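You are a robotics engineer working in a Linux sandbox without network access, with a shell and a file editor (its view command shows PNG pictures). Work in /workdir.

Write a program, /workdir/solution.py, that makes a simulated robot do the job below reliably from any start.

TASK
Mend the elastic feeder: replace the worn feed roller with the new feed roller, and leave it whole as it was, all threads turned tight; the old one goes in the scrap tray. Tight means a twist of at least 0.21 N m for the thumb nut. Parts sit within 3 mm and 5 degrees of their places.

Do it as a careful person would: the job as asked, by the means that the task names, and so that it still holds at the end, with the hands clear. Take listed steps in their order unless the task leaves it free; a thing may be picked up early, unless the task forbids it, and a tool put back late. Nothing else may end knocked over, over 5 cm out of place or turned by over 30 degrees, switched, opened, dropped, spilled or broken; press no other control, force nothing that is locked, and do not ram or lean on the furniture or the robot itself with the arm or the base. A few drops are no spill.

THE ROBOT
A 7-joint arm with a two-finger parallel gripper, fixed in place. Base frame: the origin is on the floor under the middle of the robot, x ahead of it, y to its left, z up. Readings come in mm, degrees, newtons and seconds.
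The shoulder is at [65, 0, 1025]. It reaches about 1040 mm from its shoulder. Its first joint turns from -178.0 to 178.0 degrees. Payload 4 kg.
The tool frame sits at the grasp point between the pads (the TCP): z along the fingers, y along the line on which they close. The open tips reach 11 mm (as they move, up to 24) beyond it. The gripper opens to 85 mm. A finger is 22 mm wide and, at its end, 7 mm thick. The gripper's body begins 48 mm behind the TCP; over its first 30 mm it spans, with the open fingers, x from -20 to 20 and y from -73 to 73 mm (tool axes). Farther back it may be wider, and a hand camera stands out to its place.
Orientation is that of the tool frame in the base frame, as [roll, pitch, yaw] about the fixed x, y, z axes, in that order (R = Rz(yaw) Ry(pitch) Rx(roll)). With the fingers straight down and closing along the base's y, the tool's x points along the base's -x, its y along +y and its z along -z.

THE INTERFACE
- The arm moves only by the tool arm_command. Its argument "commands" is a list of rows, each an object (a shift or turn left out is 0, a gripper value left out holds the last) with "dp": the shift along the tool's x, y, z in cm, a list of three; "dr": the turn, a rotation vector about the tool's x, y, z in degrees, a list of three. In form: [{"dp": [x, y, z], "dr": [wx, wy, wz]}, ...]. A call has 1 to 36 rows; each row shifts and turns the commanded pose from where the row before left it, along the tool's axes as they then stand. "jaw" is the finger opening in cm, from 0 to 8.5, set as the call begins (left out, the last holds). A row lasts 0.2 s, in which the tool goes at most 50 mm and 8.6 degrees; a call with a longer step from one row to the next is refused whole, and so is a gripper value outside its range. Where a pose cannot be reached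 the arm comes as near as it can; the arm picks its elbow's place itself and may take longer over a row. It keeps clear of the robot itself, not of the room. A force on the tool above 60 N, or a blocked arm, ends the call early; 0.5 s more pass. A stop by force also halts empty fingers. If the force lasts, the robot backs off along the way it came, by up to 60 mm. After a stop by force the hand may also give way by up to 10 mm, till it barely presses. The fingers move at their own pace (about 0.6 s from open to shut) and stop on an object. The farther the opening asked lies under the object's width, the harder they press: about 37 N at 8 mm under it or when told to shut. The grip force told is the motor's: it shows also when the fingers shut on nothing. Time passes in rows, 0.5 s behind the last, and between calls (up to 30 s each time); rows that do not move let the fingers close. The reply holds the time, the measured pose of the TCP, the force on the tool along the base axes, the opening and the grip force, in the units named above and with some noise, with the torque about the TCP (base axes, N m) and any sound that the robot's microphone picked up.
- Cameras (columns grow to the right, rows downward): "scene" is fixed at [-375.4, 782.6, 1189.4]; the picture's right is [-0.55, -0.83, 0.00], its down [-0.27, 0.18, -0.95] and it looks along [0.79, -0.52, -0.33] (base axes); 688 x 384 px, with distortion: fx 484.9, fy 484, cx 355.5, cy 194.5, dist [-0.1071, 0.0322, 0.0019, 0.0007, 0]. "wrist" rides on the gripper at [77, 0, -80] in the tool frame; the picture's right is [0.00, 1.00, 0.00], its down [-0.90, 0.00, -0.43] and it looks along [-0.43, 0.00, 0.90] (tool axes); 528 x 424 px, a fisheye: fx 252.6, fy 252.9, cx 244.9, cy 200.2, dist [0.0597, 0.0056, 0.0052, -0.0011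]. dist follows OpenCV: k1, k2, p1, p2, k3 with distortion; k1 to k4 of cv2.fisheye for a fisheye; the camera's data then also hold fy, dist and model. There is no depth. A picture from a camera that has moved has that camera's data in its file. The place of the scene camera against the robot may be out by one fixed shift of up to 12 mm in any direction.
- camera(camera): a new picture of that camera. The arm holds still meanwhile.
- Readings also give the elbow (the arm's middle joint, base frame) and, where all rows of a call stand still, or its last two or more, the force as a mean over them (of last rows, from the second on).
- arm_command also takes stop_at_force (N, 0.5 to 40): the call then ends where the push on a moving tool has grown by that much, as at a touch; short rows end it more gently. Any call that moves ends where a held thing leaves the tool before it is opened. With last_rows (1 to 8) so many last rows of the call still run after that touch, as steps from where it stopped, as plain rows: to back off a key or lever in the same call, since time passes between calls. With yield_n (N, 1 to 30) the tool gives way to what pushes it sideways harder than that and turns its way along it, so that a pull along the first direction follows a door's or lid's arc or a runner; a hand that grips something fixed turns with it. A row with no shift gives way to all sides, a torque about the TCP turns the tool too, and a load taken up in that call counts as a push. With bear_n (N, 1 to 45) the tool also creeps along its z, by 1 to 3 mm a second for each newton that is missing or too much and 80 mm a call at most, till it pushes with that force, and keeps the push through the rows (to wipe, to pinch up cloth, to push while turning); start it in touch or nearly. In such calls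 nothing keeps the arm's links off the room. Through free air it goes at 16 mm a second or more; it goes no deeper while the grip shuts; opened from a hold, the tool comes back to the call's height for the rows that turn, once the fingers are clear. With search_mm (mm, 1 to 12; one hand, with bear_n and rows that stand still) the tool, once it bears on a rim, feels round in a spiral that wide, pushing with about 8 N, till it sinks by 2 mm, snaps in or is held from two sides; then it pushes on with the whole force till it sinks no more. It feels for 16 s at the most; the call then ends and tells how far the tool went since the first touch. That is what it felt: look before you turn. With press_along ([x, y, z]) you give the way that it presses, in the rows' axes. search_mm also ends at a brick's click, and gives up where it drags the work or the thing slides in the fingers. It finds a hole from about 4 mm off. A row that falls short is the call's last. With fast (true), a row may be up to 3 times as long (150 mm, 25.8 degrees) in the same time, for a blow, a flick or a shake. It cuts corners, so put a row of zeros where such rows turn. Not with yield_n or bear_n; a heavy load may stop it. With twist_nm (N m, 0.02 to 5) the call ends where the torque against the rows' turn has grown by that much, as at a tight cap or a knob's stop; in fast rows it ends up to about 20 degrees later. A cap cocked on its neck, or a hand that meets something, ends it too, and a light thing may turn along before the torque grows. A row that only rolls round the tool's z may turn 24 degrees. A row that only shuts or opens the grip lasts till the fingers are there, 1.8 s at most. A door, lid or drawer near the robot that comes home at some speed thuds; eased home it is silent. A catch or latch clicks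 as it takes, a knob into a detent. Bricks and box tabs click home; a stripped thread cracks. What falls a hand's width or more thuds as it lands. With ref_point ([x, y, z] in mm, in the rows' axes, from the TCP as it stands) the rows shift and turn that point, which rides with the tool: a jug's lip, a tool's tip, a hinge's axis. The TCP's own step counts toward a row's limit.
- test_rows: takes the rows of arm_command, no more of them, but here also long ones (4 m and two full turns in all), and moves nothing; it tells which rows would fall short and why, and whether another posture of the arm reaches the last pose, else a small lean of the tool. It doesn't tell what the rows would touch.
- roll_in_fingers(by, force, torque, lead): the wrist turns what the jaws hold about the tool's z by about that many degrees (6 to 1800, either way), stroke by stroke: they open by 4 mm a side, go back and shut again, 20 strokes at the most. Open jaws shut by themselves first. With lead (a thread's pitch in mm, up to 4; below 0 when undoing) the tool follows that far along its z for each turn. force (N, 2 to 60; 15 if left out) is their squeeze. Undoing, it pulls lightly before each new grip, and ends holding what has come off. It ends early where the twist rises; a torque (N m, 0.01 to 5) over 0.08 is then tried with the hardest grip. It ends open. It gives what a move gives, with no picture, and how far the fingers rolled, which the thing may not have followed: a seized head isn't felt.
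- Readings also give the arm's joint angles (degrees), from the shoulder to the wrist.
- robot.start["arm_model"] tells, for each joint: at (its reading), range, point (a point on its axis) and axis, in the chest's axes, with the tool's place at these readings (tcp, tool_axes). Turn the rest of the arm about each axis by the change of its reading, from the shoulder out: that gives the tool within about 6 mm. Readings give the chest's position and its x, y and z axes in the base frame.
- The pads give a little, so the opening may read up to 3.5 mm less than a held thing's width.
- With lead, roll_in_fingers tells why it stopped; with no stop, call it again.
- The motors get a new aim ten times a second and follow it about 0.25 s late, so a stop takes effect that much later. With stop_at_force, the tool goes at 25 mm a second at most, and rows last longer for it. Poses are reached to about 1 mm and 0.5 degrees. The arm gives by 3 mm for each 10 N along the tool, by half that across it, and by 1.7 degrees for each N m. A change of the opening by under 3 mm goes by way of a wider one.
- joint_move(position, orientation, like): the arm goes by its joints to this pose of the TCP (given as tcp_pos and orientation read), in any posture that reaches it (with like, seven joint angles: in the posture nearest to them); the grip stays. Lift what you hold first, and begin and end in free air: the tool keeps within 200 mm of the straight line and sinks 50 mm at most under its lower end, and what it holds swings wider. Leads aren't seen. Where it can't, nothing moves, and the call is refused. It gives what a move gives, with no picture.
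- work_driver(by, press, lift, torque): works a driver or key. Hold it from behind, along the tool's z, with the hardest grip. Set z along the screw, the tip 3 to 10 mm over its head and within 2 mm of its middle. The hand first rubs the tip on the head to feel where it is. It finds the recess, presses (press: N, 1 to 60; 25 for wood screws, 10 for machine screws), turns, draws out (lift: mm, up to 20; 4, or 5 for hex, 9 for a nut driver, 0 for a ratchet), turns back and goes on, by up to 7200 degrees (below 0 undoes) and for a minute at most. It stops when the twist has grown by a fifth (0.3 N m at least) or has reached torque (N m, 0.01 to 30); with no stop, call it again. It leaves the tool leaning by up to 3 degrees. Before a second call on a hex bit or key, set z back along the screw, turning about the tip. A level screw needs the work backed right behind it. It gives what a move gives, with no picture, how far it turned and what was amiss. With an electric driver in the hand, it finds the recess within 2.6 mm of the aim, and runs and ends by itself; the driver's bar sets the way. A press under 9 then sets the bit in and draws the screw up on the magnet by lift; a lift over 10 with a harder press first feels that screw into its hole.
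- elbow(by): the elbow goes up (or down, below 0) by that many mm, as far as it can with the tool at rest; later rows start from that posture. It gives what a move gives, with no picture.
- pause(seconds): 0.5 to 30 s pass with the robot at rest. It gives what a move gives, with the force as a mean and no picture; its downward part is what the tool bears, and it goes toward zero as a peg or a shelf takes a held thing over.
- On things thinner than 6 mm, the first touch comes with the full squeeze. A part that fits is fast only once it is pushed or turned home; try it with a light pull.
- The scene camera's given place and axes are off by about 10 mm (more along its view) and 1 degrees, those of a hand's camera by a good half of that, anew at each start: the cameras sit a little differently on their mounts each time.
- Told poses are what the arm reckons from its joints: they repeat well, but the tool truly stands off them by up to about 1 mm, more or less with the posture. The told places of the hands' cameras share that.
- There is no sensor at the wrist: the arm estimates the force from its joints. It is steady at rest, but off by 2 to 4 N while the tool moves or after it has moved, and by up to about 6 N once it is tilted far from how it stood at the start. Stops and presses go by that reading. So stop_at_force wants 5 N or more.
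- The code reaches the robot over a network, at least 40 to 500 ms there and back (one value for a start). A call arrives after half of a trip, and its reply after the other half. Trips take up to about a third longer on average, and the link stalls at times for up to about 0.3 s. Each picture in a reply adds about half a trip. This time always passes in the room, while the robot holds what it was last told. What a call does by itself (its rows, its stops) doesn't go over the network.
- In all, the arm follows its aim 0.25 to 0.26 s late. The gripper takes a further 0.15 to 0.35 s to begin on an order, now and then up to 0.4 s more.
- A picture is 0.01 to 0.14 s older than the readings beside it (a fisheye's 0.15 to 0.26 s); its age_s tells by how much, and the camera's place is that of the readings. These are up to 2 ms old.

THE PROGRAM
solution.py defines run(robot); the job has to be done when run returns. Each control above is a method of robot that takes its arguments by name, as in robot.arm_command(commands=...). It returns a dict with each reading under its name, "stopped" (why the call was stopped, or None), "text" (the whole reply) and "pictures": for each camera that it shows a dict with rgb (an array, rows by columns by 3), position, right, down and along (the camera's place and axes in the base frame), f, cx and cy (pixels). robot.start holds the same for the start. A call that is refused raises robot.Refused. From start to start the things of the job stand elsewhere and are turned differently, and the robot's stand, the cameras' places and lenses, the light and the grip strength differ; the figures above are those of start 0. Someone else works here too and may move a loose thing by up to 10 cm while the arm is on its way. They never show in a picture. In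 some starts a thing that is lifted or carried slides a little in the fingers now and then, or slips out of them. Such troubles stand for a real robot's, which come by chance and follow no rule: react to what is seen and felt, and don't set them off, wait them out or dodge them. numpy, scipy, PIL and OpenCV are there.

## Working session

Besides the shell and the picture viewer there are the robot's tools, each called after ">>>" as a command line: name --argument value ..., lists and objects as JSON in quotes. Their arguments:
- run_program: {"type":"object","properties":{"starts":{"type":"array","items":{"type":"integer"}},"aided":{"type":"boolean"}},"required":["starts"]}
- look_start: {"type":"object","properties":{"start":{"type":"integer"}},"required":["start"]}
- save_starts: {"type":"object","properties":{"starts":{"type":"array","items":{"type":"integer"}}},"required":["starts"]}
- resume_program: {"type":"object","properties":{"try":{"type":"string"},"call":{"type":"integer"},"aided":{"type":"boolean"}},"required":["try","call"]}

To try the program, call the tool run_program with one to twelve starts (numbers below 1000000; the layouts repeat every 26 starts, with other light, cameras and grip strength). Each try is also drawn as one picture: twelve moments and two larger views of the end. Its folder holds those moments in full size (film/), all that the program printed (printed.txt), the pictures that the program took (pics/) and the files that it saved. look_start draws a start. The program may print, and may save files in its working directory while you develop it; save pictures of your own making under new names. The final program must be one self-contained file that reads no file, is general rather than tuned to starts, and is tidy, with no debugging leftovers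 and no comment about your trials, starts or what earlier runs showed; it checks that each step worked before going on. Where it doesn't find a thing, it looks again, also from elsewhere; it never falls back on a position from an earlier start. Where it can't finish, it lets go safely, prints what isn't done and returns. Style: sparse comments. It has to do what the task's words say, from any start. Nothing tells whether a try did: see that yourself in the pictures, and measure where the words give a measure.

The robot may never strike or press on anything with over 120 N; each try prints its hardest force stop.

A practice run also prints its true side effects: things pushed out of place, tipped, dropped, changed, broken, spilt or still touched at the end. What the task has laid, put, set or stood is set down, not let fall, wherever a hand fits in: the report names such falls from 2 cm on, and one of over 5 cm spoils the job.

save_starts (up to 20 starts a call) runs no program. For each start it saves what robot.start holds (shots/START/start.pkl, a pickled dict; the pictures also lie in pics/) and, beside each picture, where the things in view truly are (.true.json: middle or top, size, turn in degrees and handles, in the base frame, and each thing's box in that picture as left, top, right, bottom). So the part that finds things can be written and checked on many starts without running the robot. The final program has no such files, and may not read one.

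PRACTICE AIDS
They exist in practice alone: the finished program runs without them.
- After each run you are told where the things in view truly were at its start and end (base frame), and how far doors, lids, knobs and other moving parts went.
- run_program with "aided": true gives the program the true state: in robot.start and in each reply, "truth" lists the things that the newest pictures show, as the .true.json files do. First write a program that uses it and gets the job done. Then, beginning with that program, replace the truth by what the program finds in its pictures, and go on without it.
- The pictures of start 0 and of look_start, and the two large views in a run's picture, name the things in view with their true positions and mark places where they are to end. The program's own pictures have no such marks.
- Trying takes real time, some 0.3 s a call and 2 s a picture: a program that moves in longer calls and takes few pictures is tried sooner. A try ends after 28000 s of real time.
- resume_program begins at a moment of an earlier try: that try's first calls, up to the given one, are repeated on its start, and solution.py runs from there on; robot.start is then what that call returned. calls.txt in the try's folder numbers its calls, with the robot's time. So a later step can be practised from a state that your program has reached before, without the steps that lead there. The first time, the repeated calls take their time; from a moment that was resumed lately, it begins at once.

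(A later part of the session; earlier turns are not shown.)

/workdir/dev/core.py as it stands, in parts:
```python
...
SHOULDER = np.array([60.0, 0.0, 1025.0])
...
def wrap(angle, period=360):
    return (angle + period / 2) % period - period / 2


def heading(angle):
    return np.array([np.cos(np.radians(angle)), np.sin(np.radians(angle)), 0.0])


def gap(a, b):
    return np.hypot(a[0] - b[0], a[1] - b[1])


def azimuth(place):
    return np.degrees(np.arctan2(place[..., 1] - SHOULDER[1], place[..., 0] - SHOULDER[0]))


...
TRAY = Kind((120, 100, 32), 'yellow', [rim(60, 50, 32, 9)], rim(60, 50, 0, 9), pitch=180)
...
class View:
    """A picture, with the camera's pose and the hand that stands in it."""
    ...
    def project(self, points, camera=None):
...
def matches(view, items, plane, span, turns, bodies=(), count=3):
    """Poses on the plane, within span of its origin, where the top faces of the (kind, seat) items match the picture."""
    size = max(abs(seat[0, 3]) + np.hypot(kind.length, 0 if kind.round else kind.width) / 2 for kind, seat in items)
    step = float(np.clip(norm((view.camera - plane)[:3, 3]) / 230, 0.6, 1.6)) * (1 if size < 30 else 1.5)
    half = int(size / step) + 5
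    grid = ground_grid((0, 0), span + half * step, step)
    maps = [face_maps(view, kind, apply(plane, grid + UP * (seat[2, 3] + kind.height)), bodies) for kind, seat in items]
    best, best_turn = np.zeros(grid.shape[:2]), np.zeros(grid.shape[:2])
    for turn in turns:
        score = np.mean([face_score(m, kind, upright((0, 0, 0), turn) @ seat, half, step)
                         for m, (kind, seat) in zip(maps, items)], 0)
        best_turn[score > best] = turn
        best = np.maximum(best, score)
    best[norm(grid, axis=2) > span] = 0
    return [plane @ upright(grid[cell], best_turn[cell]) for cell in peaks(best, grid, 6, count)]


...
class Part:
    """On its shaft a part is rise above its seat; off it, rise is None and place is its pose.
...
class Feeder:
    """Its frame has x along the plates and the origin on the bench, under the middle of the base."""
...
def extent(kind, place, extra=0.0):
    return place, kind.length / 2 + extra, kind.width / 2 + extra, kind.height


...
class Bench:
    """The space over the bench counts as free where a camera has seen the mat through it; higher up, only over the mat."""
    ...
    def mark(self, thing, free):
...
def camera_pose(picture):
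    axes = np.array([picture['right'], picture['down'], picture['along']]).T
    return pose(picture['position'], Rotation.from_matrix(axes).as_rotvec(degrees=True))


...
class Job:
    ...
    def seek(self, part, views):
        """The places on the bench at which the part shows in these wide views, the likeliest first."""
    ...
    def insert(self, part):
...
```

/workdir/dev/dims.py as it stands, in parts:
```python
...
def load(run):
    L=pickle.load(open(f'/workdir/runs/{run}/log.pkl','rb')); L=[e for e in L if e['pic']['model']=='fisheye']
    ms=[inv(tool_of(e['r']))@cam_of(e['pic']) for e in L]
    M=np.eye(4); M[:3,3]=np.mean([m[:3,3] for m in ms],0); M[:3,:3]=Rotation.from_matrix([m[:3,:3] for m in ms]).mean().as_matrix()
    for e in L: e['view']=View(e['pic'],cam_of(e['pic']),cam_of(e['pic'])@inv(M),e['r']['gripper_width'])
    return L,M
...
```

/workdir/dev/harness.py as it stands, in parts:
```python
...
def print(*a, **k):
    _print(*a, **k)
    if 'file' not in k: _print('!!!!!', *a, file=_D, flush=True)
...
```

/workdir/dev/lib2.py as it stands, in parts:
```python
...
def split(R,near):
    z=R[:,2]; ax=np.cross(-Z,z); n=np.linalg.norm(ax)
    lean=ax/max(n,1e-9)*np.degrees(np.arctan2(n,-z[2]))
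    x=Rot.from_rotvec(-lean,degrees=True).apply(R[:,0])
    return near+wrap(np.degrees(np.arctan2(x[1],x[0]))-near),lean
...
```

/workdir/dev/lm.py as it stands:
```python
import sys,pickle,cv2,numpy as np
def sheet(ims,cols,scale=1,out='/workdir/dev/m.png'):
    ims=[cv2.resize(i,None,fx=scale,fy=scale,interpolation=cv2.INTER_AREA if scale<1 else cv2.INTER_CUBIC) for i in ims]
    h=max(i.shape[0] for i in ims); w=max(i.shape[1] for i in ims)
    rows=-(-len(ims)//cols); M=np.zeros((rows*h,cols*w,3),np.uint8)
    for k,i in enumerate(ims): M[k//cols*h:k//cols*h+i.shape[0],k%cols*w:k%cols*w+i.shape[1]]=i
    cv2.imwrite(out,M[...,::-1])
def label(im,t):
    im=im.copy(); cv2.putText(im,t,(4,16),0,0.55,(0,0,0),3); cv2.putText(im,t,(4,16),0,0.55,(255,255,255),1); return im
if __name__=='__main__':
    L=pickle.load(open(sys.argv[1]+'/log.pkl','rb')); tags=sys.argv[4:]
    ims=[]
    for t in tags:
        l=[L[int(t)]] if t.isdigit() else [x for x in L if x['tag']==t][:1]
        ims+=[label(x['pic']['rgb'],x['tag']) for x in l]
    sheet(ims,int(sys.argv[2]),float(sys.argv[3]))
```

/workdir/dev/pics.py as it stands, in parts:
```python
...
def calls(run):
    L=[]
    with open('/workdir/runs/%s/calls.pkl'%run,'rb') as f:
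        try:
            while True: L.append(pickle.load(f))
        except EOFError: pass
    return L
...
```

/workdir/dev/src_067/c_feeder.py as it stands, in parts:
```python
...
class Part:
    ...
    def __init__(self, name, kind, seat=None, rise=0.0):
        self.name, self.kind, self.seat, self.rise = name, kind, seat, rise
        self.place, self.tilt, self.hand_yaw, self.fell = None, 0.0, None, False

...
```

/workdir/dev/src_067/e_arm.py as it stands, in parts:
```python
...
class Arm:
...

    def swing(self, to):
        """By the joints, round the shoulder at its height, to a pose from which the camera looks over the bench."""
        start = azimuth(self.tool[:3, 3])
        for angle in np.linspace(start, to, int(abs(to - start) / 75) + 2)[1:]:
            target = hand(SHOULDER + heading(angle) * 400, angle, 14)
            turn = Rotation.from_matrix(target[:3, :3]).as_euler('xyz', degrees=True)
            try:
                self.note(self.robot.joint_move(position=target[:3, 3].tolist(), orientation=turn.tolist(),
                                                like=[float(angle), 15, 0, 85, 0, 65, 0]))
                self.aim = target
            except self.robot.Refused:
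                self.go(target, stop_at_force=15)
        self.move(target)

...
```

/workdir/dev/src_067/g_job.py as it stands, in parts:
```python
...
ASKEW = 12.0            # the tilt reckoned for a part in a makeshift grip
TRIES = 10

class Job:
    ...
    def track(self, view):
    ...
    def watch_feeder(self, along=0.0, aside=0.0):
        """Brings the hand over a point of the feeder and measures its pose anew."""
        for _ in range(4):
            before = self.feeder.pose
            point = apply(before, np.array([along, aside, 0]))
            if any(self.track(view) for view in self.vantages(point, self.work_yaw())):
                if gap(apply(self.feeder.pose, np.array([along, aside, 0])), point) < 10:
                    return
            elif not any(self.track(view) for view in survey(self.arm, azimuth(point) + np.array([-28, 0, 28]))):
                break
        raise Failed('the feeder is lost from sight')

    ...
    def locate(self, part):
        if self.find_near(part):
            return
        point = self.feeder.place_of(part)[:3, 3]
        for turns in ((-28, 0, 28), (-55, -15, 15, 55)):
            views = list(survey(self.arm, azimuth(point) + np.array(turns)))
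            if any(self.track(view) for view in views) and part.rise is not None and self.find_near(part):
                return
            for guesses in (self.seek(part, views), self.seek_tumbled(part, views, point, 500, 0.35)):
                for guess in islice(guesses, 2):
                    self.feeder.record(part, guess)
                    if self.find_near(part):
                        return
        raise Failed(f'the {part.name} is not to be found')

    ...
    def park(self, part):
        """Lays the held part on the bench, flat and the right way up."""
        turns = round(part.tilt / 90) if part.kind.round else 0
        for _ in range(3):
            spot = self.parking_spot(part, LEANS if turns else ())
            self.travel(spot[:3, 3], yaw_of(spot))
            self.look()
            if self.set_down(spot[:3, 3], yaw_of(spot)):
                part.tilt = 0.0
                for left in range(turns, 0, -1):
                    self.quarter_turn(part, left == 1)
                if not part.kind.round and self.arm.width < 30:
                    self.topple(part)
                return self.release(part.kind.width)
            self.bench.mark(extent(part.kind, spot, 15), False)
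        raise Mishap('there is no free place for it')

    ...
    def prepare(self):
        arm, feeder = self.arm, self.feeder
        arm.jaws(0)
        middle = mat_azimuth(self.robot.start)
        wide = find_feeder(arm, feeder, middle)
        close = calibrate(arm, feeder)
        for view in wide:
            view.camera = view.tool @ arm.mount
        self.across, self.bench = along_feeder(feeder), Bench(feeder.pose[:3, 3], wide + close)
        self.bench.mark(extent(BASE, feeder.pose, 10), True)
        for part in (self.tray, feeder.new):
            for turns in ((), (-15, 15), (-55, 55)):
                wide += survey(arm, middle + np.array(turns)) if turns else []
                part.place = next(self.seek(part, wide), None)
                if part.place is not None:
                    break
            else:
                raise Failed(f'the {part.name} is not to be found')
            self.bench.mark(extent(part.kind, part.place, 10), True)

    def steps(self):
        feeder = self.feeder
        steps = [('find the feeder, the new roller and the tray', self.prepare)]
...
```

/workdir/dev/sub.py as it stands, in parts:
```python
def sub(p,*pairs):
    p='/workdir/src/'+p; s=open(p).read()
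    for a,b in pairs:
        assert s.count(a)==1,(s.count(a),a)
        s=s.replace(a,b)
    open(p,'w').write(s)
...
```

```bash
cd /workdir; cat src/f_setup.py src/d_bench.py
```

```text
# ---------------------------------------------------------------- getting to know the bench

USUAL_BENCH = 700.0     # only where the search for the bench's height begins
BESIDE_WHEEL = 32.0     # along the top plate, where the fingers have room


def mat_azimuth(start):
    """The direction of the mat's near part, from the first pictures."""
    views = [View(picture, camera_pose(picture), tool_pose(start) if name == 'wrist' else None)
             for name, picture in start['pictures'].items()]
    grid = ground_grid(SHOULDER, 750, 10) + UP * USUAL_BENCH
    mat = np.any([colour_mask(cv2.GaussianBlur(view.sample(view.project(grid)), (0, 0), 1), 'mat') for view in views], 0)
    mat &= norm((grid - SHOULDER)[..., :2], axis=2) < 750
    densest = grid.reshape(-1, 3)[ndimage.gaussian_filter(mat * 1.0, 10).argmax()]
    return azimuth(grid[mat & (norm(grid - densest, axis=2) < 450)].mean(0)) if mat.any() else 0.0


def survey(arm, angles):
    """Wide views from these directions, from the height of the shoulder."""
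    if arm.aim[2, 3] < SHOULDER[2] - 10:
        arm.move(hand(np.r_[arm.aim[:2, 3], SHOULDER[2]], yaw_of(arm.aim)), rest=0)
    for angle in angles:
        arm.swing(float(np.clip(wrap(angle), -170, 170)))
        yield arm.look()


def sight_feeder(feeder, view, level):
    """Looks for the hand wheel, then for the whole feeder round it."""
    wheel = feeder.wheel.seat[2, 3]
    found = sightings(view, WHEEL, pose(np.r_[view.camera[:2, 3], level + wheel]), 480)
    places = [place[:3, 3] - UP * wheel for place, quality in sorted(found, key=lambda s: -s[1])[:2] if quality > 0.3]
    return best_of(feeder.search(view, place, 30, np.arange(0, 360, 4), rise=10) for place in places)


def find_feeder(arm, feeder, middle):
    """Sets the feeder's rough pose and gives the wide views taken."""
    side = np.sign(azimuth(arm.tool[:3, 3]) - middle) or 1
    views = []
    for turns in ((30, 0, -30), (-60, 60), (100, 140), (-100, -140)):
        new = list(survey(arm, middle + side * np.array(turns)))
        views += new
        for change in (0, -40, 40, -80, 80):
            for view in reversed(new):
                feeder.pose, quality = sight_feeder(feeder, view, USUAL_BENCH + change)
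                if quality > 0.48:
                    return views
    raise Failed('the feeder is not to be seen')


def along_feeder(feeder):
    """The turn from the feeder's yaw to that of a hand which closes across the plates."""
    return 180 * (abs(wrap(yaw_of(feeder.pose) - azimuth(feeder.pose[:3, 3]))) > 90)


def fit_mount(arm, feeder, views, seen, rise=0.01):
    """Fits the camera's place on the hand and the feeder's pose to the views; gives the middle view's quality."""
    mount, start = arm.mount, feeder.pose
    corners = np.array([(u, v, z) for u in (-90, 90) for v, z in ((-56, 16), (56, 16), (0, 96))], float)
    targets = [view.project(apply(at, corners)) for view, at in zip(views, seen)]
    spread = np.array([8, 8, 8, 1, 1, 1, 20, 20, rise, 4])

    def model(x):
        return [(view.tool @ mount @ pose(x[:3], x[3:6]), start @ upright(x[6:9], x[9])) for view in views]

    def misfit(x):
        pixels = [view.project(apply(at, corners), camera) for view, (camera, at) in zip(views, model(x))]
        return np.r_[np.clip(np.ravel(pixels) - np.ravel(targets), -60, 60), x / spread]

    x = least_squares(misfit, np.zeros(10), loss='soft_l1', x_scale=spread).x
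    for reaches in ((5, 4, 3), (2, 2, 1.5)):
        shots = []
        for view, (camera, at) in zip(views, model(x)):
            view.camera = camera
            shots.append((view, feeder.edges(view, at)))
        x, found = fit_edges(shots, model, spread, reaches, x)
    arm.mount, feeder.pose = mount @ pose(x[:3], x[3:6]), start @ upright(x[6:9], x[9])
    for view in views:
        view.camera = view.tool @ arm.mount
    shares = np.split(found, np.cumsum([len(edges) for _, edges in shots]))
    return np.median([agreement(edges, share) for (_, edges), share in zip(shots, shares)])


def close_views(arm, feeder):
    """Views of the feeder from several sides, and where it seems to be in each."""
    views, seen = [], []
    arm.move(hand(np.r_[feeder.pose[:2, 3], SHOULDER[2]], yaw_of(feeder.pose) + along_feeder(feeder)), rest=0)
    for back, aside, height, turn in ((40, 0, 230, 0), (0, 0, 165, -75), (20, 70, 190, 0), (20, -70, 190, 0), (0, 0, 165, 75)):
        facing = upright(feeder.pose[:3, 3], yaw_of(feeder.pose) + along_feeder(feeder) + turn)
        arm.move(hand(apply(facing, np.array([-back, aside, height])), yaw_of(facing)), rest=3)
        view = arm.look()
        at, quality = feeder.search(view, feeder.pose[:3, 3], 30, yaw_of(feeder.pose) + np.arange(-6, 7, 2), rise=10)
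        if quality < 0.45:
            at, quality = sight_feeder(feeder, view, feeder.pose[2, 3])
            views, seen = ([], []) if quality > 0.45 else (views, seen)
        if quality > 0.45:
            feeder.pose = at
            views.append(view)
            seen.append(at)
    return views, seen


def calibrate(arm, feeder):
    """Measures the camera's mount, the feeder's pose and, by a touch on the top plate, the bench's height."""
    for _ in range(3):
        views, seen = close_views(arm, feeder)
        if len(views) < 4 or fit_mount(arm, feeder, views, seen, rise=15) < 0.42:
            continue
        plate = feeder.top.seat[2, 3] + TOP_PLATE.height + finger_reach(0)
        touch = hand(apply(feeder.pose, np.array([BESIDE_WHEEL, 0, plate])), yaw_of(feeder.pose) + along_feeder(feeder))
        arm.move(raised(touch, 55))
        if feeder.fit(arm.look(), feeder.pose)[1] < 0.42:
            arm.move(raised(touch, 80))
            continue
        reached = arm.go(raised(touch, -30), step=2.5, stop_at_force=6)
        error = arm.tool[2, 3] - touch[2, 3] + 0.4
        arm.move(raised(touch, 55 + max(error, 0)))
        if not reached and abs(error) < 25:
            arm.mount, feeder.pose = pose(-UP * error) @ arm.mount, raised(feeder.pose, error)
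            for view in views:
                view.camera = view.tool @ arm.mount
            fit_mount(arm, feeder, views, [feeder.pose] * len(views))
            return views
    raise Failed('the feeder cannot be measured')


# ---------------------------------------------------------------- room on the bench
# Room is reckoned in discs about the tool: (x, y, radius, height over the bench).

LEANS = (35, -55)       # the hand's lean before and after a quarter turn of a part; its camera goes down first
LEANING_HAND = [(-220, 0, 50, 80), (-280, 0, 50, 115), (-160, 0, 50, 45), (-100, 0, 50, 25), (-45, 0, 65, 25),
                (60, 0, 55, 25), (125, 0, 45, 25), (170, 0, 50, 115)]
UPPER_HAND = [(0, 0, 55, 115), (0, -56, 24, 115), (0, 56, 24, 115), (80, 0, 32, 115)]
SLANT = 22.0            # the hand's lean away from something tall
SLANTED_HAND = [(100, 0, 32, 25), (45, 0, 55, 115), (45, -56, 24, 115), (45, 56, 24, 115), (0, -36, 16, 25), (0, 36, 16, 25)]


def hand_discs(width):
    discs = [(0, 0, 50, 80), (40, 0, 24, 45), (80, 0, 32, 80)]
    for s in (-1, 1):
        discs += [(0, s * (width / 2 + 10), 13, 5), (0, s * (width / 2 + 20), 16, 25), (0, s * 56, 24, 45)]
    return discs


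def part_discs(kind, height=0):
    if kind.round:
        return [(0, 0, kind.width / 2, height)]
    r = kind.width / 4
    return [(x, y, r + 2, height) for x in np.linspace(r - kind.length / 2, kind.length / 2 - r, 8) for y in (-r, r)]


def extent(kind, place, extra=0.0):
    return place, kind.length / 2 + extra, kind.width / 2 + extra, kind.height


def depth_in(cells):
    """How deep each cell lies in the region, in cells; below zero outside it."""
    return ndimage.distance_transform_edt(cells) - ndimage.distance_transform_edt(~cells) + 0.5 - cells


def broad(cells, radius):
    """What is left of a region without its parts narrower than the radius, with a margin."""
    return ndimage.distance_transform_edt(ndimage.distance_transform_edt(cells) <= radius) < radius + 4


def hull(cells):
    outline = cv2.convexHull(np.argwhere(cells)[:, ::-1].astype(np.int32))
    return cv2.fillConvexPoly(np.zeros(cells.shape, np.uint8), outline, 1) > 0


def beyond_near_edge(grid, mat):
    """The cells on the robot's side of the longest straight edge of the mat that faces it."""
    ways = [heading(angle) for angle in np.arange(0, 360, 0.5)]
    depths = ((way, np.sort(grid[mat] @ way)) for way in ways)
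    way, depth = max(depths, key=lambda entry: (entry[1] < entry[1][5] + 12).sum() * (SHOULDER @ entry[0] < entry[1][0]))
    return grid @ way < depth[5] + 15


class Bench:
    """The space over the bench counts as free where a camera has seen the mat through it; higher up, only over the mat."""
    STEP, SPAN = 5.0, 800.0

    def __init__(self, centre, views):
        self.level = centre[2]
        self.grid = ground_grid(centre, self.SPAN, self.STEP) + UP * self.level
        self.radius = norm((self.grid - SHOULDER)[..., :2], axis=2)
        self.free = {height: np.zeros(self.radius.shape, bool) for height in (0, 5, 25, 45, 80)}
        for view in views:
            mat = colour_mask(cv2.GaussianBlur(view.rgb, (0, 0), 1.3), 'mat').astype(np.uint8)
            mat, below = cv2.morphologyEx(mat, cv2.MORPH_OPEN, np.ones((3, 3))), False
            for height, free in self.free.items():
                points = self.grid + UP * height
                clear = cv2.remap(mat, view.project(points).astype(np.float32), None, cv2.INTER_NEAREST) > 0
                clear[clear] = view.sees(points[clear])
                free |= clear | below
                below = free
        labels, _ = ndimage.label(ndimage.binary_opening(self.free[0]))
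        mat = labels == np.bincount(labels[labels > 0], minlength=2)[1:].argmax() + 1
        mat, aisle = hull(mat), beyond_near_edge(self.grid, mat)
        self.inside = depth_in(mat) * self.STEP
        flat = ~broad(~self.free[0] & ~aisle, 38 / self.STEP)    # small patches are prints on the mat
        self.printed = ~self.free[0] & flat
        self.free[115] = self.free[0].copy()
        for height, free in self.free.items():
            free |= aisle
            free |= flat & ~broad(~free, 38 / self.STEP)
        self.free[0] &= mat

    def read(self, chart, points):
        cells = (points - self.grid[0, 0])[..., :2].reshape(-1, 2) / self.STEP
        return ndimage.map_coordinates(chart, cells.T, order=1, mode='nearest').reshape(points.shape[:-1])

    def inset(self, points):
        """How far the points lie inside the mat's outline."""
        return self.read(self.inside, points)

    def under(self, place, length, width):
        local = apply(inv(place), self.grid)
        return (np.abs(local[..., 0]) < length) & (np.abs(local[..., 1]) < width)

    def mark(self, thing, free):
        place, length, width, top = thing
        cells = self.under(place, length, width)
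        self.printed[cells] = False
        for height, layer in self.free.items():
            if free or height < top:
                layer[cells & ((self.inside > 0) | (height > 0))] = free
        self.free[115] |= depth_in(self.free[80]) * self.STEP > 70

    def room(self, things):
        """For each height the distance to the nearest obstacle, these things included."""
        taken = [(self.under(place, length, width), top) for place, length, width, top in things]
        return {height: depth_in(free & ~np.any([cells for cells, top in taken if top > height], 0)) * self.STEP
                for height, free in self.free.items()}

    def margins(self, room, points, yaw, discs):
        return np.array([self.read(room[height], points + heading(yaw) * x + heading(yaw + 90) * y) - radius
                         for x, y, radius, height in discs])

    def crowding(self, room, points, yaw, discs):
        """A cost, like a detour in mm, for discs that come close to obstacles."""
        margins = self.margins(room, points, yaw, discs) - [[8 * (disc[3] >= 80)] for disc in discs]
        return np.maximum(16 - margins.min(0), 0) ** 2 + 300 * np.maximum(4 - margins, 0).sum(0)

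    def spot(self, kind, things, feeder, yaw, leans=()):
        """A free place for a part and the hand round it, a hand's width from the feeder and turned about as given."""
        room, near = self.room(things), feeder[:3, 3]
        cells = (room[0] > 10) & (self.radius > 300) & (self.radius < REACH - 8)
        points = self.grid[cells]
        if not len(points):
            raise Failed('there is no room on the bench')
        way = self.read(room[115], np.linspace(near, points, 8)).min(0)
        apart = -depth_in(self.under(*extent(BASE, feeder)[:3]))[cells] * self.STEP - kind.width / 2
        cost = (norm(points - near, axis=1) + 3 * np.maximum(70 - apart, 0) + 200 * (way < 115)
                + 4 * np.maximum(80 - self.inside[cells], 0))
        if kind.round:
            cost += 150 * (depth_in(self.printed)[cells] * self.STEP > -kind.width / 2)
        discs = [*hand_discs(kind.width), *part_discs(kind), *part_discs(kind, 115), *(LEANING_HAND if leans else [])]
        options = []
        for turn in range(-180, 180, 15):
            total = (cost + 0.3 * abs(turn) + self.crowding(room, points, yaw + turn, discs)
                     + 1e5 * (np.abs(wrap(yaw + turn - azimuth(points))) > 140))
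            for lean in leans:
                wrist = apply(upright(UP * 30, yaw + turn) @ pose(turn=(0, lean, 0)), UP * HAND_LENGTH) + points
                span = norm(wrist - SHOULDER, axis=1)
                total += 1e5 * ((span < 340) | (span > ARM_LENGTH - 35))
            options.append((upright(points[total.argmin()], yaw + turn), -total.min()))
        return best_of(options)[0]

    def passable(self, way, discs):
        room = self.room([])
        return all(self.margins(room, tool[None, :3, 3], yaw_of(tool), UPPER_HAND + discs).min() > 0 for tool in way)

    def open_near(self, point, yaw):
        """The nearest point over which the hand has room at carrying height."""
        points = point + ground_grid((0, 0), 140, 10).reshape(-1, 3)
        margins = self.margins(self.room([]), points, yaw, UPPER_HAND).min(0)
        return points[np.argmin(norm(points - point, axis=1) + 20 * np.maximum(3 - margins, 0))]
```

```bash
cd /workdir; cat dev/pics.py; cat runs/069_start320/pics/005_wrist.json; echo; python - <<'E'
import sys,json,glob,numpy as np,cv2
sys.path.insert(0,'dev'); from core import *
tiles=[]
for f in sorted(glob.glob('runs/069_start320/pics/*_wrist.png')):
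    j=json.load(open(f[:-4]+'.json')); rgb=cv2.imread(f)[...,::-1].copy(); j['rgb']=rgb
    v=View(j,camera_pose(j),None)
    uv=v.project(np.array([[313,-113,734.]]))[0]
    im=rgb.copy(); cv2.circle(im,tuple(int(a) for a in uv),28,(255,0,255),1); cv2.putText(im,f[-13:-10],(5,20),0,0.7,(255,255,0),2)
    tiles.append(cv2.resize(im,(396,318)))
while len(tiles)%4: tiles.append(0*tiles[0])
cv2.imwrite('dev/m.png',np.vstack([np.hstack(tiles[i:i+4]) for i in range(0,len(tiles),4)])[...,::-1])
E
```

```text
import sys,pickle,cv2,numpy as np
sys.path.insert(0,'/workdir/dev')
from lm import sheet,label
def calls(run):
    L=[]
    with open('/workdir/runs/%s/calls.pkl'%run,'rb') as f:
        try:
            while True: L.append(pickle.load(f))
        except EOFError: pass
    return L
if __name__=='__main__':
    # pics.py cols scale crop(x0,y0,x1,y1|-) run:n,n ...
    cols,scale=int(sys.argv[1]),float(sys.argv[2]); c=None if sys.argv[3]=='-' else list(map(int,sys.argv[3].split(',')))
    ims=[]
    for a in sys.argv[4:]:
        run,ns=a.split(':'); L=calls(run)
        for n in map(int,ns.split(',')):
            im=L[n]['reply']['pictures']['wrist']['rgb']
            if c: im=im[c[1]:c[3],c[0]:c[2]]
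            im=cv2.resize(np.ascontiguousarray(im),None,fx=scale,fy=scale,interpolation=cv2.INTER_CUBIC if scale>1 else cv2.INTER_AREA)
            ims.append(label(im,'%s:%d'%(run[4:],n)))
    sheet(ims,cols)
{"position": [435.1, -259.3, 1120.7], "right": [-0.57, -0.8216, -0.0009], "down": [-0.8046, 0.558, 0.2028], "along": [-0.166, 0.1164, -0.9792], "f": 252.6, "cx": 244.9, "cy": 200.2, "fy": 252.9, "dist": [0.0597, 0.0056, 0.0052, -0.0011], "model": "fisheye", "age_s": 0.228}
```

View /workdir/dev/m.png

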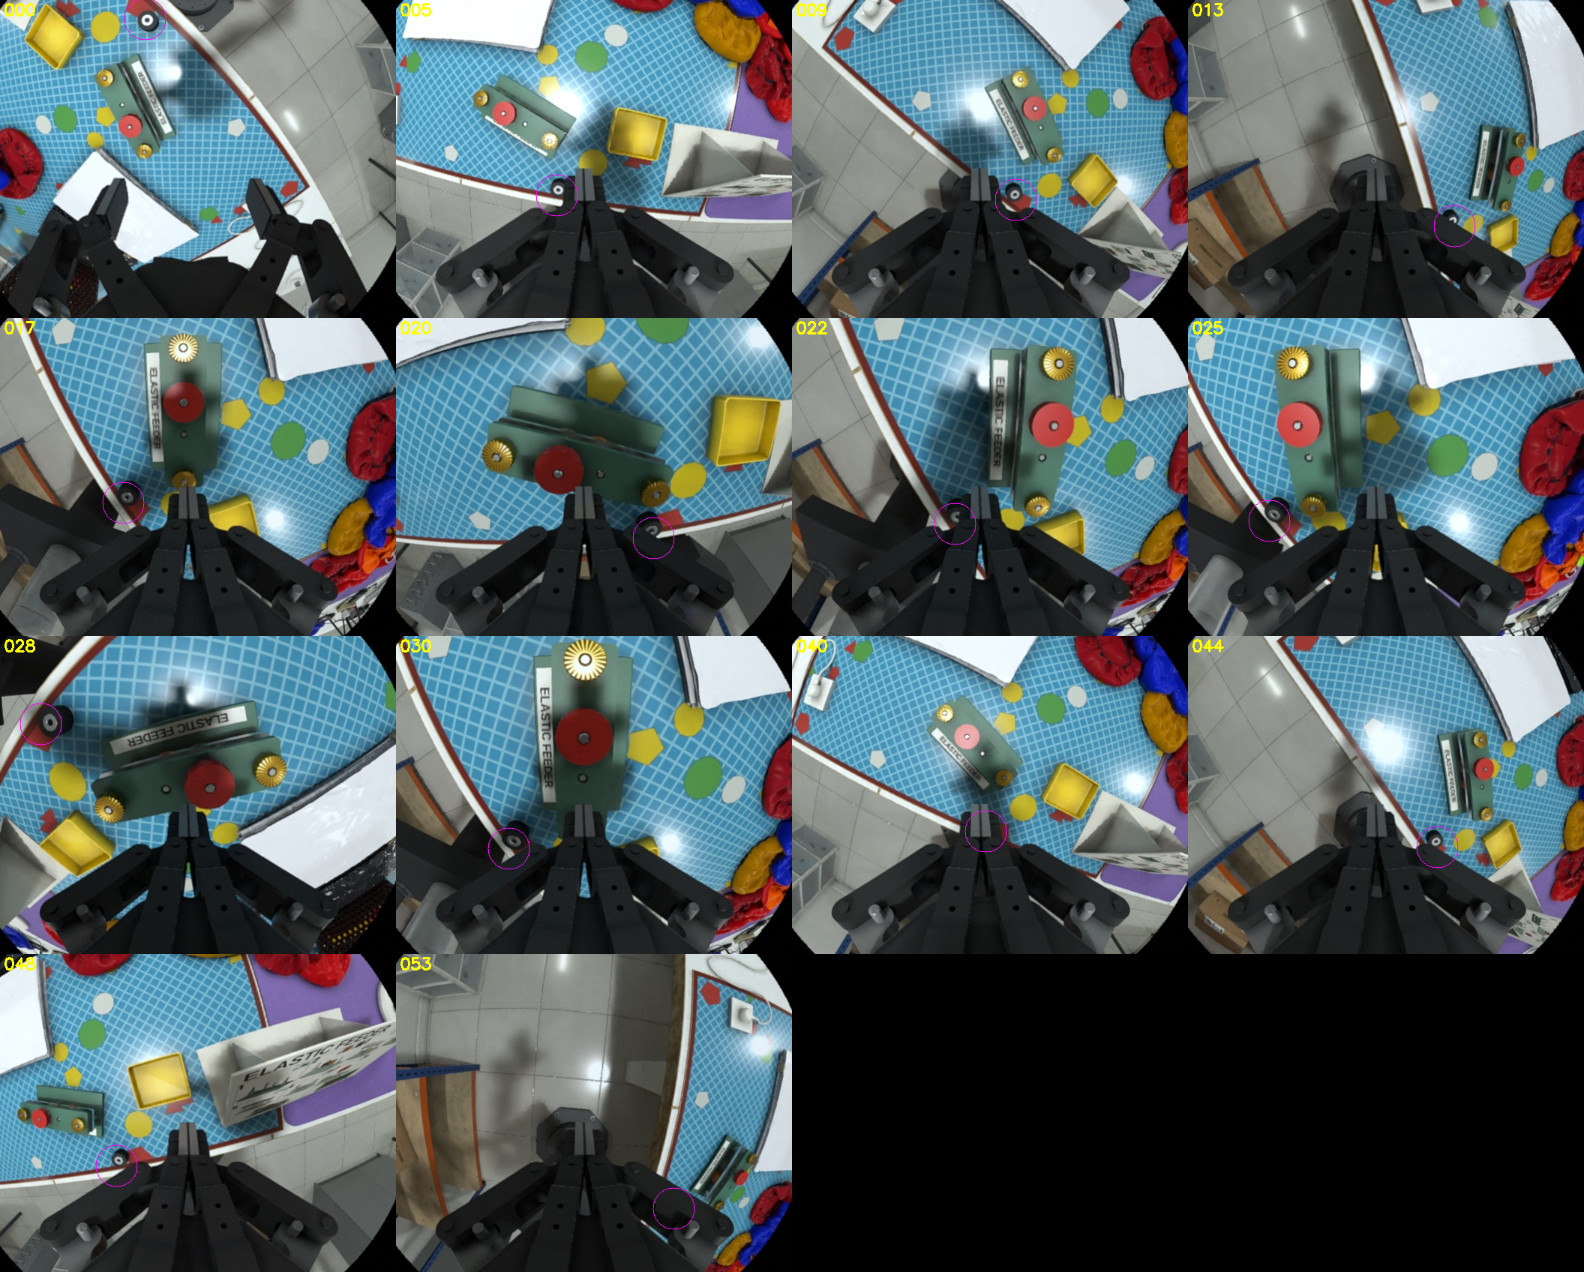

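```bash
cd /workdir; ls runs/069_start455/pics/*_wrist.png | sed 's/.*\///;s/_wrist.png//' | tr '\n' ' '; echo; awk '$4=="camera"{printf "%s:%s ", $1,$2}' runs/069_start455/calls.txt | tr ' ' '\n' | tail -n +50 | tr '\n' ' '
```

```text
000 006 009 013 017 020 022 025 027 030 037 045 053 056 091 098 100 129 135 138 145 152 154 160 167 169 176 182 184 191 197 199 207 215 218 220 226 234 236 239 244 247 252 254 257 259 268 270 273 275 285 287 290 292 301 303 306 309 320 322 325 327 335 337 341 343 350 357 359 362 365 373 375 386 388 399 401 410 417 419 423 425 428 430 433 435 442 445 451 453 456 459 461 468 476 478 484 490 492 495 499 503 505 509 511 514 516 519 521 534 536 539 541 551 559 561 564 566 573 579 581 584 586 594 600 602 605 607 614 620 622 625 627 635 641 643 647 649 658 661 664 667 675 681 683 686 688 697 
243:628.7 245:630.2 248:632.9 250:635.1 258:661.1 260:662.7 263:665.3 266:668.7 276:693.3 278:694.8 281:697.4 283:699.6 291:721.0 293:722.6 296:725.2 298:727.4 305:752.2 311:766.4 313:767.9 316:770.6 319:774.1 327:794.5 329:796.4 339:833.2 341:835.2 351:868.1 353:870.1 362:902.7 368:913.9 370:915.4 374:918.8 376:921.1 379:928.7 381:930.3 384:933.0 386:935.3 393:955.1 395:957.1 401:969.2 403:972.2 406:974.9 409:977.7 411:980.0 418:997.8 425:1010.4 427:1012.7 433:1025.7 439:1037.1 441:1039.6 444:1046.7 448:1053.1 452:1058.3 454:1059.8 457:1062.5 459:1064.8 462:1074.8 464:1079.2 467:1083.8 469:1085.8 481:1126.1 483:1130.7 486:1133.4 488:1135.6 498:1167.7 505:1181.8 507:1183.3 510:1186.0 512:1188.2 519:1207.3 525:1219.8 527:1221.4 530:1224.0 532:1226.2 539:1245.6 545:1258.3 547:1259.8 550:1262.4 552:1264.7 559:1284.0 565:1296.7 567:1298.4 570:1301.1 572:1303.3 579:1322.2 585:1334.8 587:1336.4 591:1339.8 593:1342.2 602:1363.0 605:1365.7 608:1368.3 611:1371.7 618:1390.7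 624:1403.3 626:1404.8 629:1407.4 631:1409.7 640:1431.2 
```

```bash
cd /workdir; cat > dev/upics.py <<'E'
import sys,cv2,numpy as np
# upics.py run cols scale n,n,...
run,cols,s=sys.argv[1],int(sys.argv[2]),float(sys.argv[3]); tiles=[]
for n in sys.argv[4].split(','):
    im=cv2.imread('/workdir/runs/%s/pics/%03d_wrist.png'%(run,int(n))); im=cv2.resize(im,None,fx=s,fy=s,interpolation=cv2.INTER_AREA)
    cv2.putText(im,n,(5,20),0,0.7,(0,255,255),2); tiles.append(im)
while len(tiles)%cols: tiles.append(0*tiles[0])
cv2.imwrite('/workdir/dev/m.png',np.vstack([np.hstack(tiles[i:i+cols]) for i in range(0,len(tiles),cols)]))
E
python dev/upics.py 069_start455 5 0.6 490,499,503,509,514,516,519,521,534,541,551,559,561,564,566,573,579,581,584,586,594,600,614,620,697
```

```text
(no output)
```

View /workdir/dev/m.png

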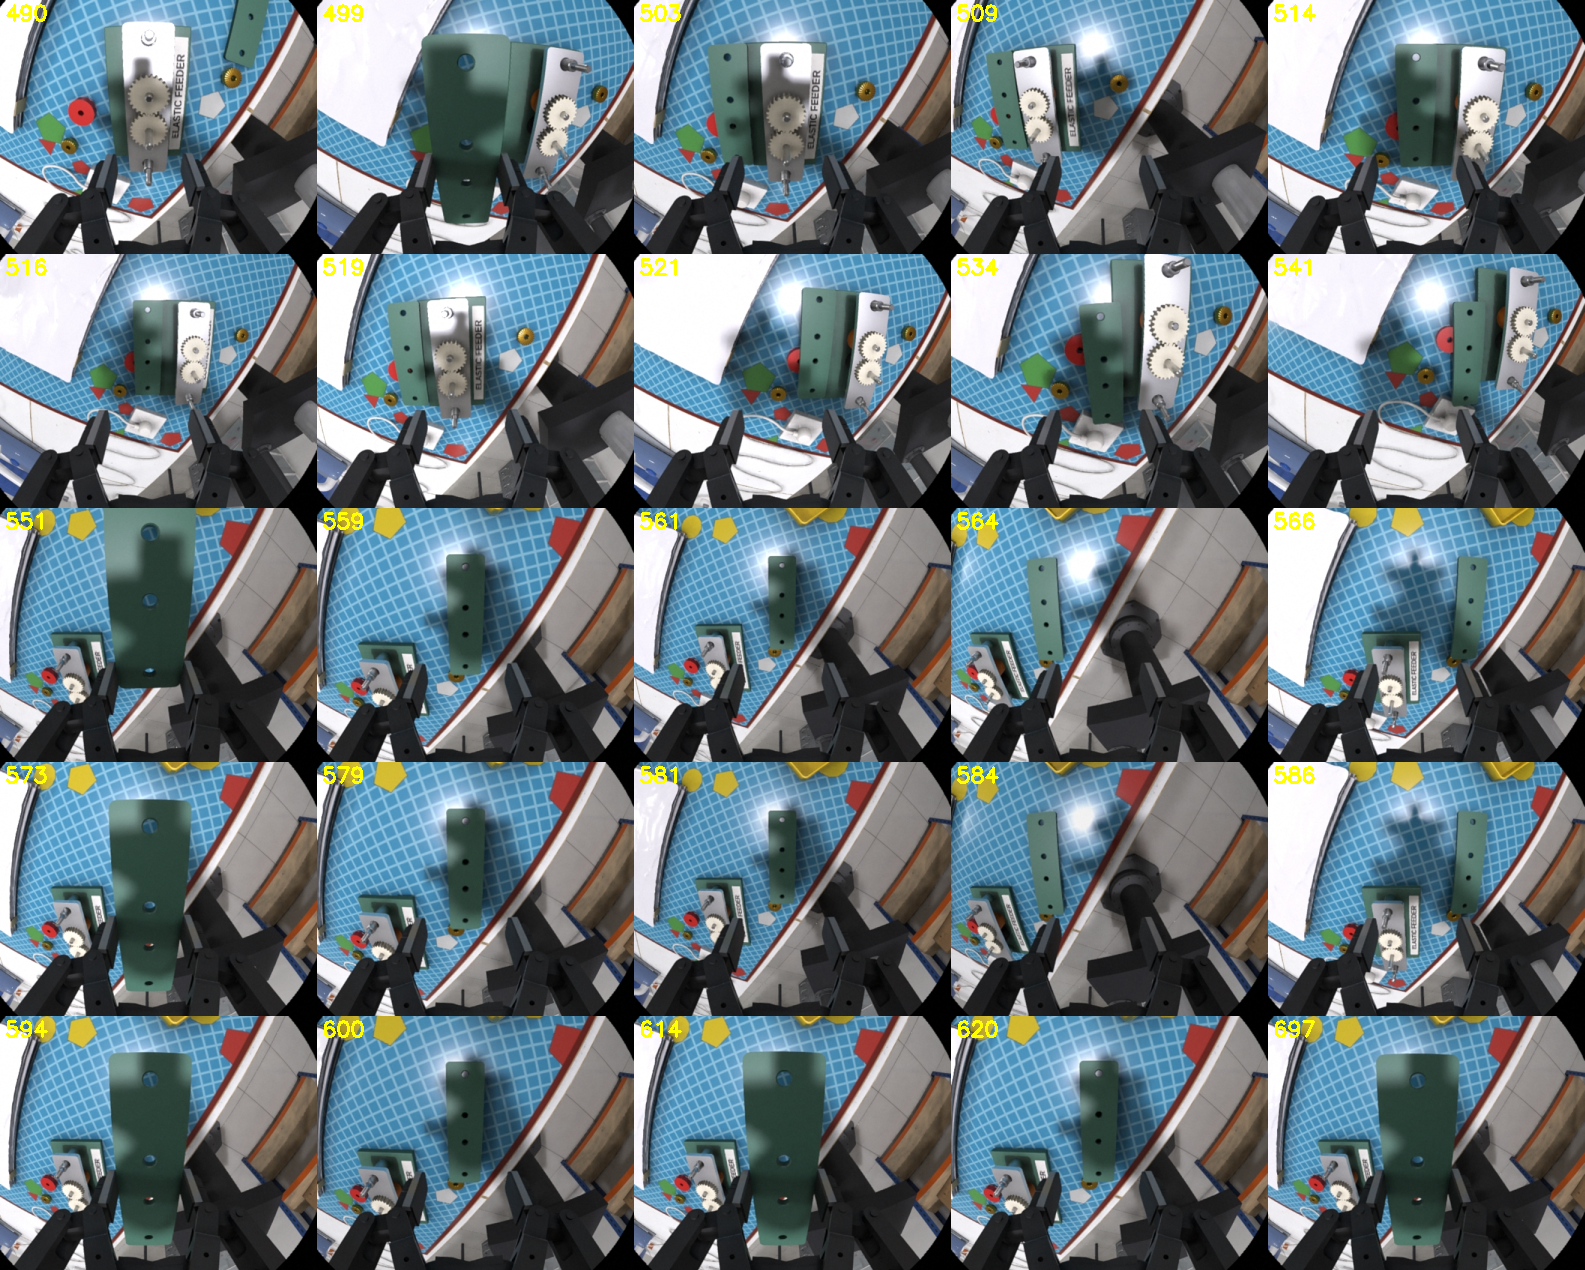

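```bash
cd /workdir; cat > dev/seekm.py <<'E'
import sys,glob,pickle,os,time
sys.path.insert(0,'/workdir/dev')
from core import *
import core
seen=set()
for run in sorted(glob.glob('/workdir/runs/0[3-6]*_start*'),reverse=True):
    s=int(run.split('start')[1])
    if not os.path.exists(run+'/bench.pkl') or s%26 in seen: continue
    if len(sys.argv)>1 and (s%26)%2!=int(sys.argv[1]): continue
    try:
        level,_,free,inside,pose0,new,tray=pickle.load(open(run+'/bench.pkl','rb'))
        E=[];mount=None
        with open(run+'/calls.pkl','rb') as f:
            while True:
                e=pickle.load(f)
                if e['name']!='camera': continue
                if 'vantages' in e['who']: mount=e['state']['mount']; break
                if 'calibrate'!=e['who'][-2]: E.append(e)
    except Exception as x: continue
    seen.add(s%26)
    V=[View(e['reply']['pictures']['wrist'],e['state']['tool']@mount,e['state']['tool'],e['state']['width']) for e in E]
    wide=[v for v,e in zip(V,E) if 'survey' in e['who']]; close=[v for v,e in zip(V,E) if 'survey' not in e['who']]
    job=Job.__new__(Job); job.feeder=Feeder(); job.feeder.pose=pose0; job.held=None; job.tray=Part('t',TRAY,rise=None); job.bench=Bench(pose0[:3,3],V)
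    out=[]
    def rk(found,least):
        good=[q for p,q in found if gap(p[:3,3],new[:3,3])<15]; bad=[q for p,q in found if gap(p[:3,3],new[:3,3])>=15]
        out.append('%.2f/%.2f'%(max(good,default=0),max(bad,default=0))); return iter(())
    core.ranked=rk
    t=time.time(); list(job.seek(job.feeder.new,wide)); t1=time.time(); list(job.seek(job.feeder.new,V))
    print(s%26,os.path.basename(run),'r %.0f'%gap(new[:3,3],SHOULDER),'tray r %.0f'%gap(tray[:3,3],SHOULDER),len(wide),len(close),out,'%.0fs %.0fs'%(t1-t,time.time()-t1),flush=True)
E
(OMP_NUM_THREADS=1 python dev/seekm.py 0 > dev/s0.txt 2>&1 &) ; OMP_NUM_THREADS=1 python dev/seekm.py 1 > dev/s1.txt 2>&1; sleep 20; sort -n dev/s0.txt dev/s1.txt
```

```text
0 066_start78 r 583 tray r 404 3 5 ['1.69/0.15', '3.19/0.44'] 2s 7s
1 067_start5149 r 539 tray r 617 3 5 ['0.71/0.00', '0.71/0.26'] 2s 7s
2 064_start5150 r 413 tray r 481 3 5 ['1.76/0.00', '2.52/0.30'] 2s 6s
3 064_start5151 r 501 tray r 601 3 5 ['0.54/0.00', '2.96/0.28'] 2s 7s
6 062_start5128 r 521 tray r 340 3 5 ['0.47/0.00', '1.00/0.72'] 2s 7s
7 035_start85 r 630 tray r 557 3 5 ['0.30/0.12', '2.43/0.35'] 2s 7s
9 062_start5001 r 340 tray r 424 3 5 ['1.19/0.13', '3.68/0.29'] 2s 7s
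10 065_start5028 r 615 tray r 391 3 5 ['0.85/0.00', '3.29/0.19'] 2s 7s
11 062_start5081 r 434 tray r 517 5 5 ['0.50/0.00', '1.53/0.25'] 3s 8s
12 065_start5082 r 659 tray r 669 3 5 ['1.23/0.00', '2.33/0.53'] 2s 7s
13 062_start5005 r 583 tray r 622 3 5 ['1.49/0.00', '2.92/0.00'] 2s 6s
14 054_start92 r 456 tray r 414 3 5 ['1.26/0.18', '2.91/0.27'] 2s 7s
15 054_start93 r 406 tray r 448 3 5 ['1.54/0.00', '3.01/0.25'] 2s 8s
16 062_start5034 r 628 tray r 416 3 5 ['0.68/0.00', '1.91/0.13'] 2s 7s
18 062_start96 r 482 tray r 602 3 5 ['1.12/0.00', '1.12/0.32'] 2s 7s
19 064_start5141 r 573 tray r 744 3 5 ['1.16/0.22', '4.00/0.22'] 2s 7s
20 064_start5142 r 387 tray r 466 3 5 ['2.00/0.16', '3.97/0.60'] 2s 7s
21 064_start5143 r 454 tray r 470 3 5 ['1.01/0.00', '3.74/0.00'] 2s 7s
22 064_start5144 r 431 tray r 584 3 5 ['0.43/0.00', '1.89/0.34'] 2s 7s
23 064_start5145 r 439 tray r 469 3 5 ['0.94/0.00', '1.42/0.42'] 2s 7s
24 064_start5146 r 440 tray r 510 3 5 ['1.33/0.21', '2.84/0.34'] 2s 7s
25 067_start5147 r 435 tray r 581 3 5 ['0.96/0.00', '0.96/0.32'] 2s 6s
```

```bash
cd /workdir; python - <<'E'
import sys; sys.path.insert(0,'dev')
from sub import *
sub('e_arm.py',("def swing(self, to):","def swing(self, to, lean):"),("heading(angle) * 400, angle, 14)","heading(angle) * 400, angle, lean)"))
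sub('f_setup.py',
("""BESIDE_WHEEL = 32.0 ""","""SWEEPS = (((-28, 0, 28), 14), ((-40, -13, 13, 40), 0), ((-75, -50, 50, 75), 7))     # directions and the hand's lean
BESIDE_WHEEL = 32.0 """),
("""def survey(arm, angles):
    \"\"\"Wide views from these directions, from the height of the shoulder.\"\"\"""",
"""def survey(arm, middle, turns, lean):
    \"\"\"Wide views about a direction, from the height of the shoulder; with less lean they show what is nearer.\"\"\""""),
("""    for angle in angles:
        arm.swing(float(np.clip(wrap(angle), -170, 170)))
""","""    for turn in turns:
        arm.swing(float(np.clip(wrap(middle + turn), -170, 170)), lean)
"""),
("""    for turns in ((30, 0, -30), (-60, 60), (100, 140), (-100, -140)):
        new = list(survey(arm, middle + side * np.array(turns)))
""","""    for turns, lean in (((30, 0, -30), 14), *SWEEPS[1:], ((105, 140), 14), ((-105, -140), 14)):
        new = list(survey(arm, middle, side * np.array(turns), lean))
"""))
sub('g_job.py',
("TRIES = 10","TRIES = 16"),
("""            elif not any(self.track(view) for view in survey(self.arm, azimuth(point) + np.array([-28, 0, 28]))):
""","""            elif not any(self.track(view) for sweep in SWEEPS for view in survey(self.arm, azimuth(point), *sweep)):
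"""),
("""        for turns in ((-28, 0, 28), (-55, -15, 15, 55)):
            views = list(survey(self.arm, azimuth(point) + np.array(turns)))
""","""        for sweep in SWEEPS:
            views = list(survey(self.arm, azimuth(point), *sweep))
"""),
("""            for turns in ((), (-15, 15), (-55, 55)):
                wide += survey(arm, middle + np.array(turns)) if turns else []
""","""            for sweep in (None, *SWEEPS):
                wide += survey(arm, middle, *sweep) if sweep else []
"""),
("""            self.bench.mark(extent(part.kind, part.place, 10), True)

    def steps""","""            self.bench.mark(extent(part.kind, part.place, 10), True)
        self.locate(feeder.new)

    def steps"""),
("""        turns = round(part.tilt / 90) if part.kind.round else 0
        for _ in range(3):
""","""        turns = round(part.tilt / 90) if part.kind.round else 0
        if part.tilt and part.laid is not None and gap(part.laid[:3, 3], part.place[:3, 3]) < 40:
            self.bench.mark(extent(part.kind, part.laid, 10), False)    # it did not come to lie flat there
        for _ in range(3):
"""),
("""                part.tilt = 0.0
                for left in""","""                part.tilt, part.laid = 0.0, spot
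                for left in"""))
sub('c_feeder.py',("self.place, self.tilt, self.hand_yaw, self.fell = None, 0.0, None, False","self.place, self.tilt, self.laid, self.hand_yaw, self.fell = None, 0.0, None, None, False"))
E
grep -n "survey(" src/*.py dev/x_*.py; cat dev/x_multi.py dev/x_drop.py; python dev/upics.py 069_start455 6 0.5 167,191,207,218,226,234,236,239,244,247,252,268,273,285,301,320,335,341,343,350,357,359,373,375,386,388,399,401,410,417
```

```text
src/f_setup.py:21:def survey(arm, middle, turns, lean):
src/f_setup.py:43:        new = list(survey(arm, middle, side * np.array(turns), lean))
src/g_job.py:140:            elif not any(self.track(view) for sweep in SWEEPS for view in survey(self.arm, azimuth(point), *sweep)):
src/g_job.py:226:            views = list(survey(self.arm, azimuth(point), *sweep))
src/g_job.py:648:                wide += survey(arm, middle, *sweep) if sweep else []
def run(robot):
    R, call, which, drops = next_case('multi', [
      ('035_start80', 107, 'top', [(40, 25, -30), (0, 0.8, 0), (120, 10, 60), (-40, 25, 30), (2, 3, 0), (0, 0, 90)]),
      ('035_start89', 148, 'bearing', [(0, 38, 0), (12, -55, -20), (30, 20, 35), (-110, 0, 10), (0, 1, 0), (0, -5, 90)]),
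      ('035_start80', 121, 'gear', [(-20.5, 1.5, 0), (-20.5, -4, 0), (-10, 20, 0), (-50, 5, 0), (-30, -38, 0), (0, 62, 0), (-85, 10, 0), (-110, 0, 0)]),
      ('035_start89', 163, 'worn', [(-20.5, -6, 0), (20, 5, 0), (0, 20, 0), (0, 62, 0), (-20, 12, 0), (-70, -8, 0)]),
      ('035_start80', 30, 'wheel', [(-20.5, 2, 0), (-20.5, -6, 0), (0, 20, 0), (30, 0, 0), (-30, -38, 0), (0, 62, 0), (-70, 10, 0), (-115, 5, 0)]),
      ('035_start80', 121, 'gear', [(-30, -38, 0), (0, 62, 0), (-85, 10, 0), (-110, 0, 0), (-20, -14, 0), (-20, 30, 0), (-20, -25, 0), (-20, 8, 0)]),
    ])
    job = restore(robot, R, call); f, arm = job.feeder, job.arm
    part = f.gears[0] if which == 'gear' else getattr(f, which)
    first = []; bring = job.bring_near
    def once():
        if first: first.pop(); raise Mishap('test')
        bring()
    job.bring_near = once
    for u, v, turn in drops:
        dbg('# DROP', (u, v, turn))
        job.pick(part, job.holds(part)[0]); p = apply(f.pose, np.array([u, v, 0.]))
        job.travel(p, job.work_yaw() + turn); arm.jaws(part.kind.width + 6); arm.move(arm.aim, rest=8); first.append(1)
        try: job.transfer(part, job.insert, lambda part: part.seated)
        except Failed as e: print(e); break
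        finally: dbg('# END', T(job, part.name))
import random
_RNG = random.Random(); _DROPPED = set(); _STEP = [0]; DROP_P = 0.5
_travel = Job.travel
def travel(s, point, yaw, above=0.0, **options):
    if s.held and _STEP[0] not in _DROPPED and gap(s.arm.aim[:3, 3], point) > 60:
        _DROPPED.add(_STEP[0])
        if _RNG.random() < DROP_P:
            s.rise(); arm = s.arm
            target = hand(np.r_[point[:2], s.carry_level()], yaw); way = arm.way(target, 40)
            if s.bench.passable(way, part_discs(s.held.kind, 115)):
                mid = way[_RNG.randrange(1, len(way))]; arm.move(mid, rest=0)
                dbg('     # DROP', s.held.name, 'at', apply(inv(s.feeder.pose), mid[:3, 3]))
                arm.jaws(s.held.kind.width + 6); arm.move(mid, rest=5)
                raise Mishap('it slipped (test)')
    return _travel(s, point, yaw, above, **options)
Job.travel = travel
def EDIT(job, steps):
    _RNG.seed(str(job.robot.start['tcp_pos']) + str(job.robot.start['pictures']['scene']['position']))
    def T(i, f):
        def w(): _STEP[0] = i; f()
        return w if i else f
    return [(n, T(i, f)) for i, (n, f) in enumerate(steps)]
```

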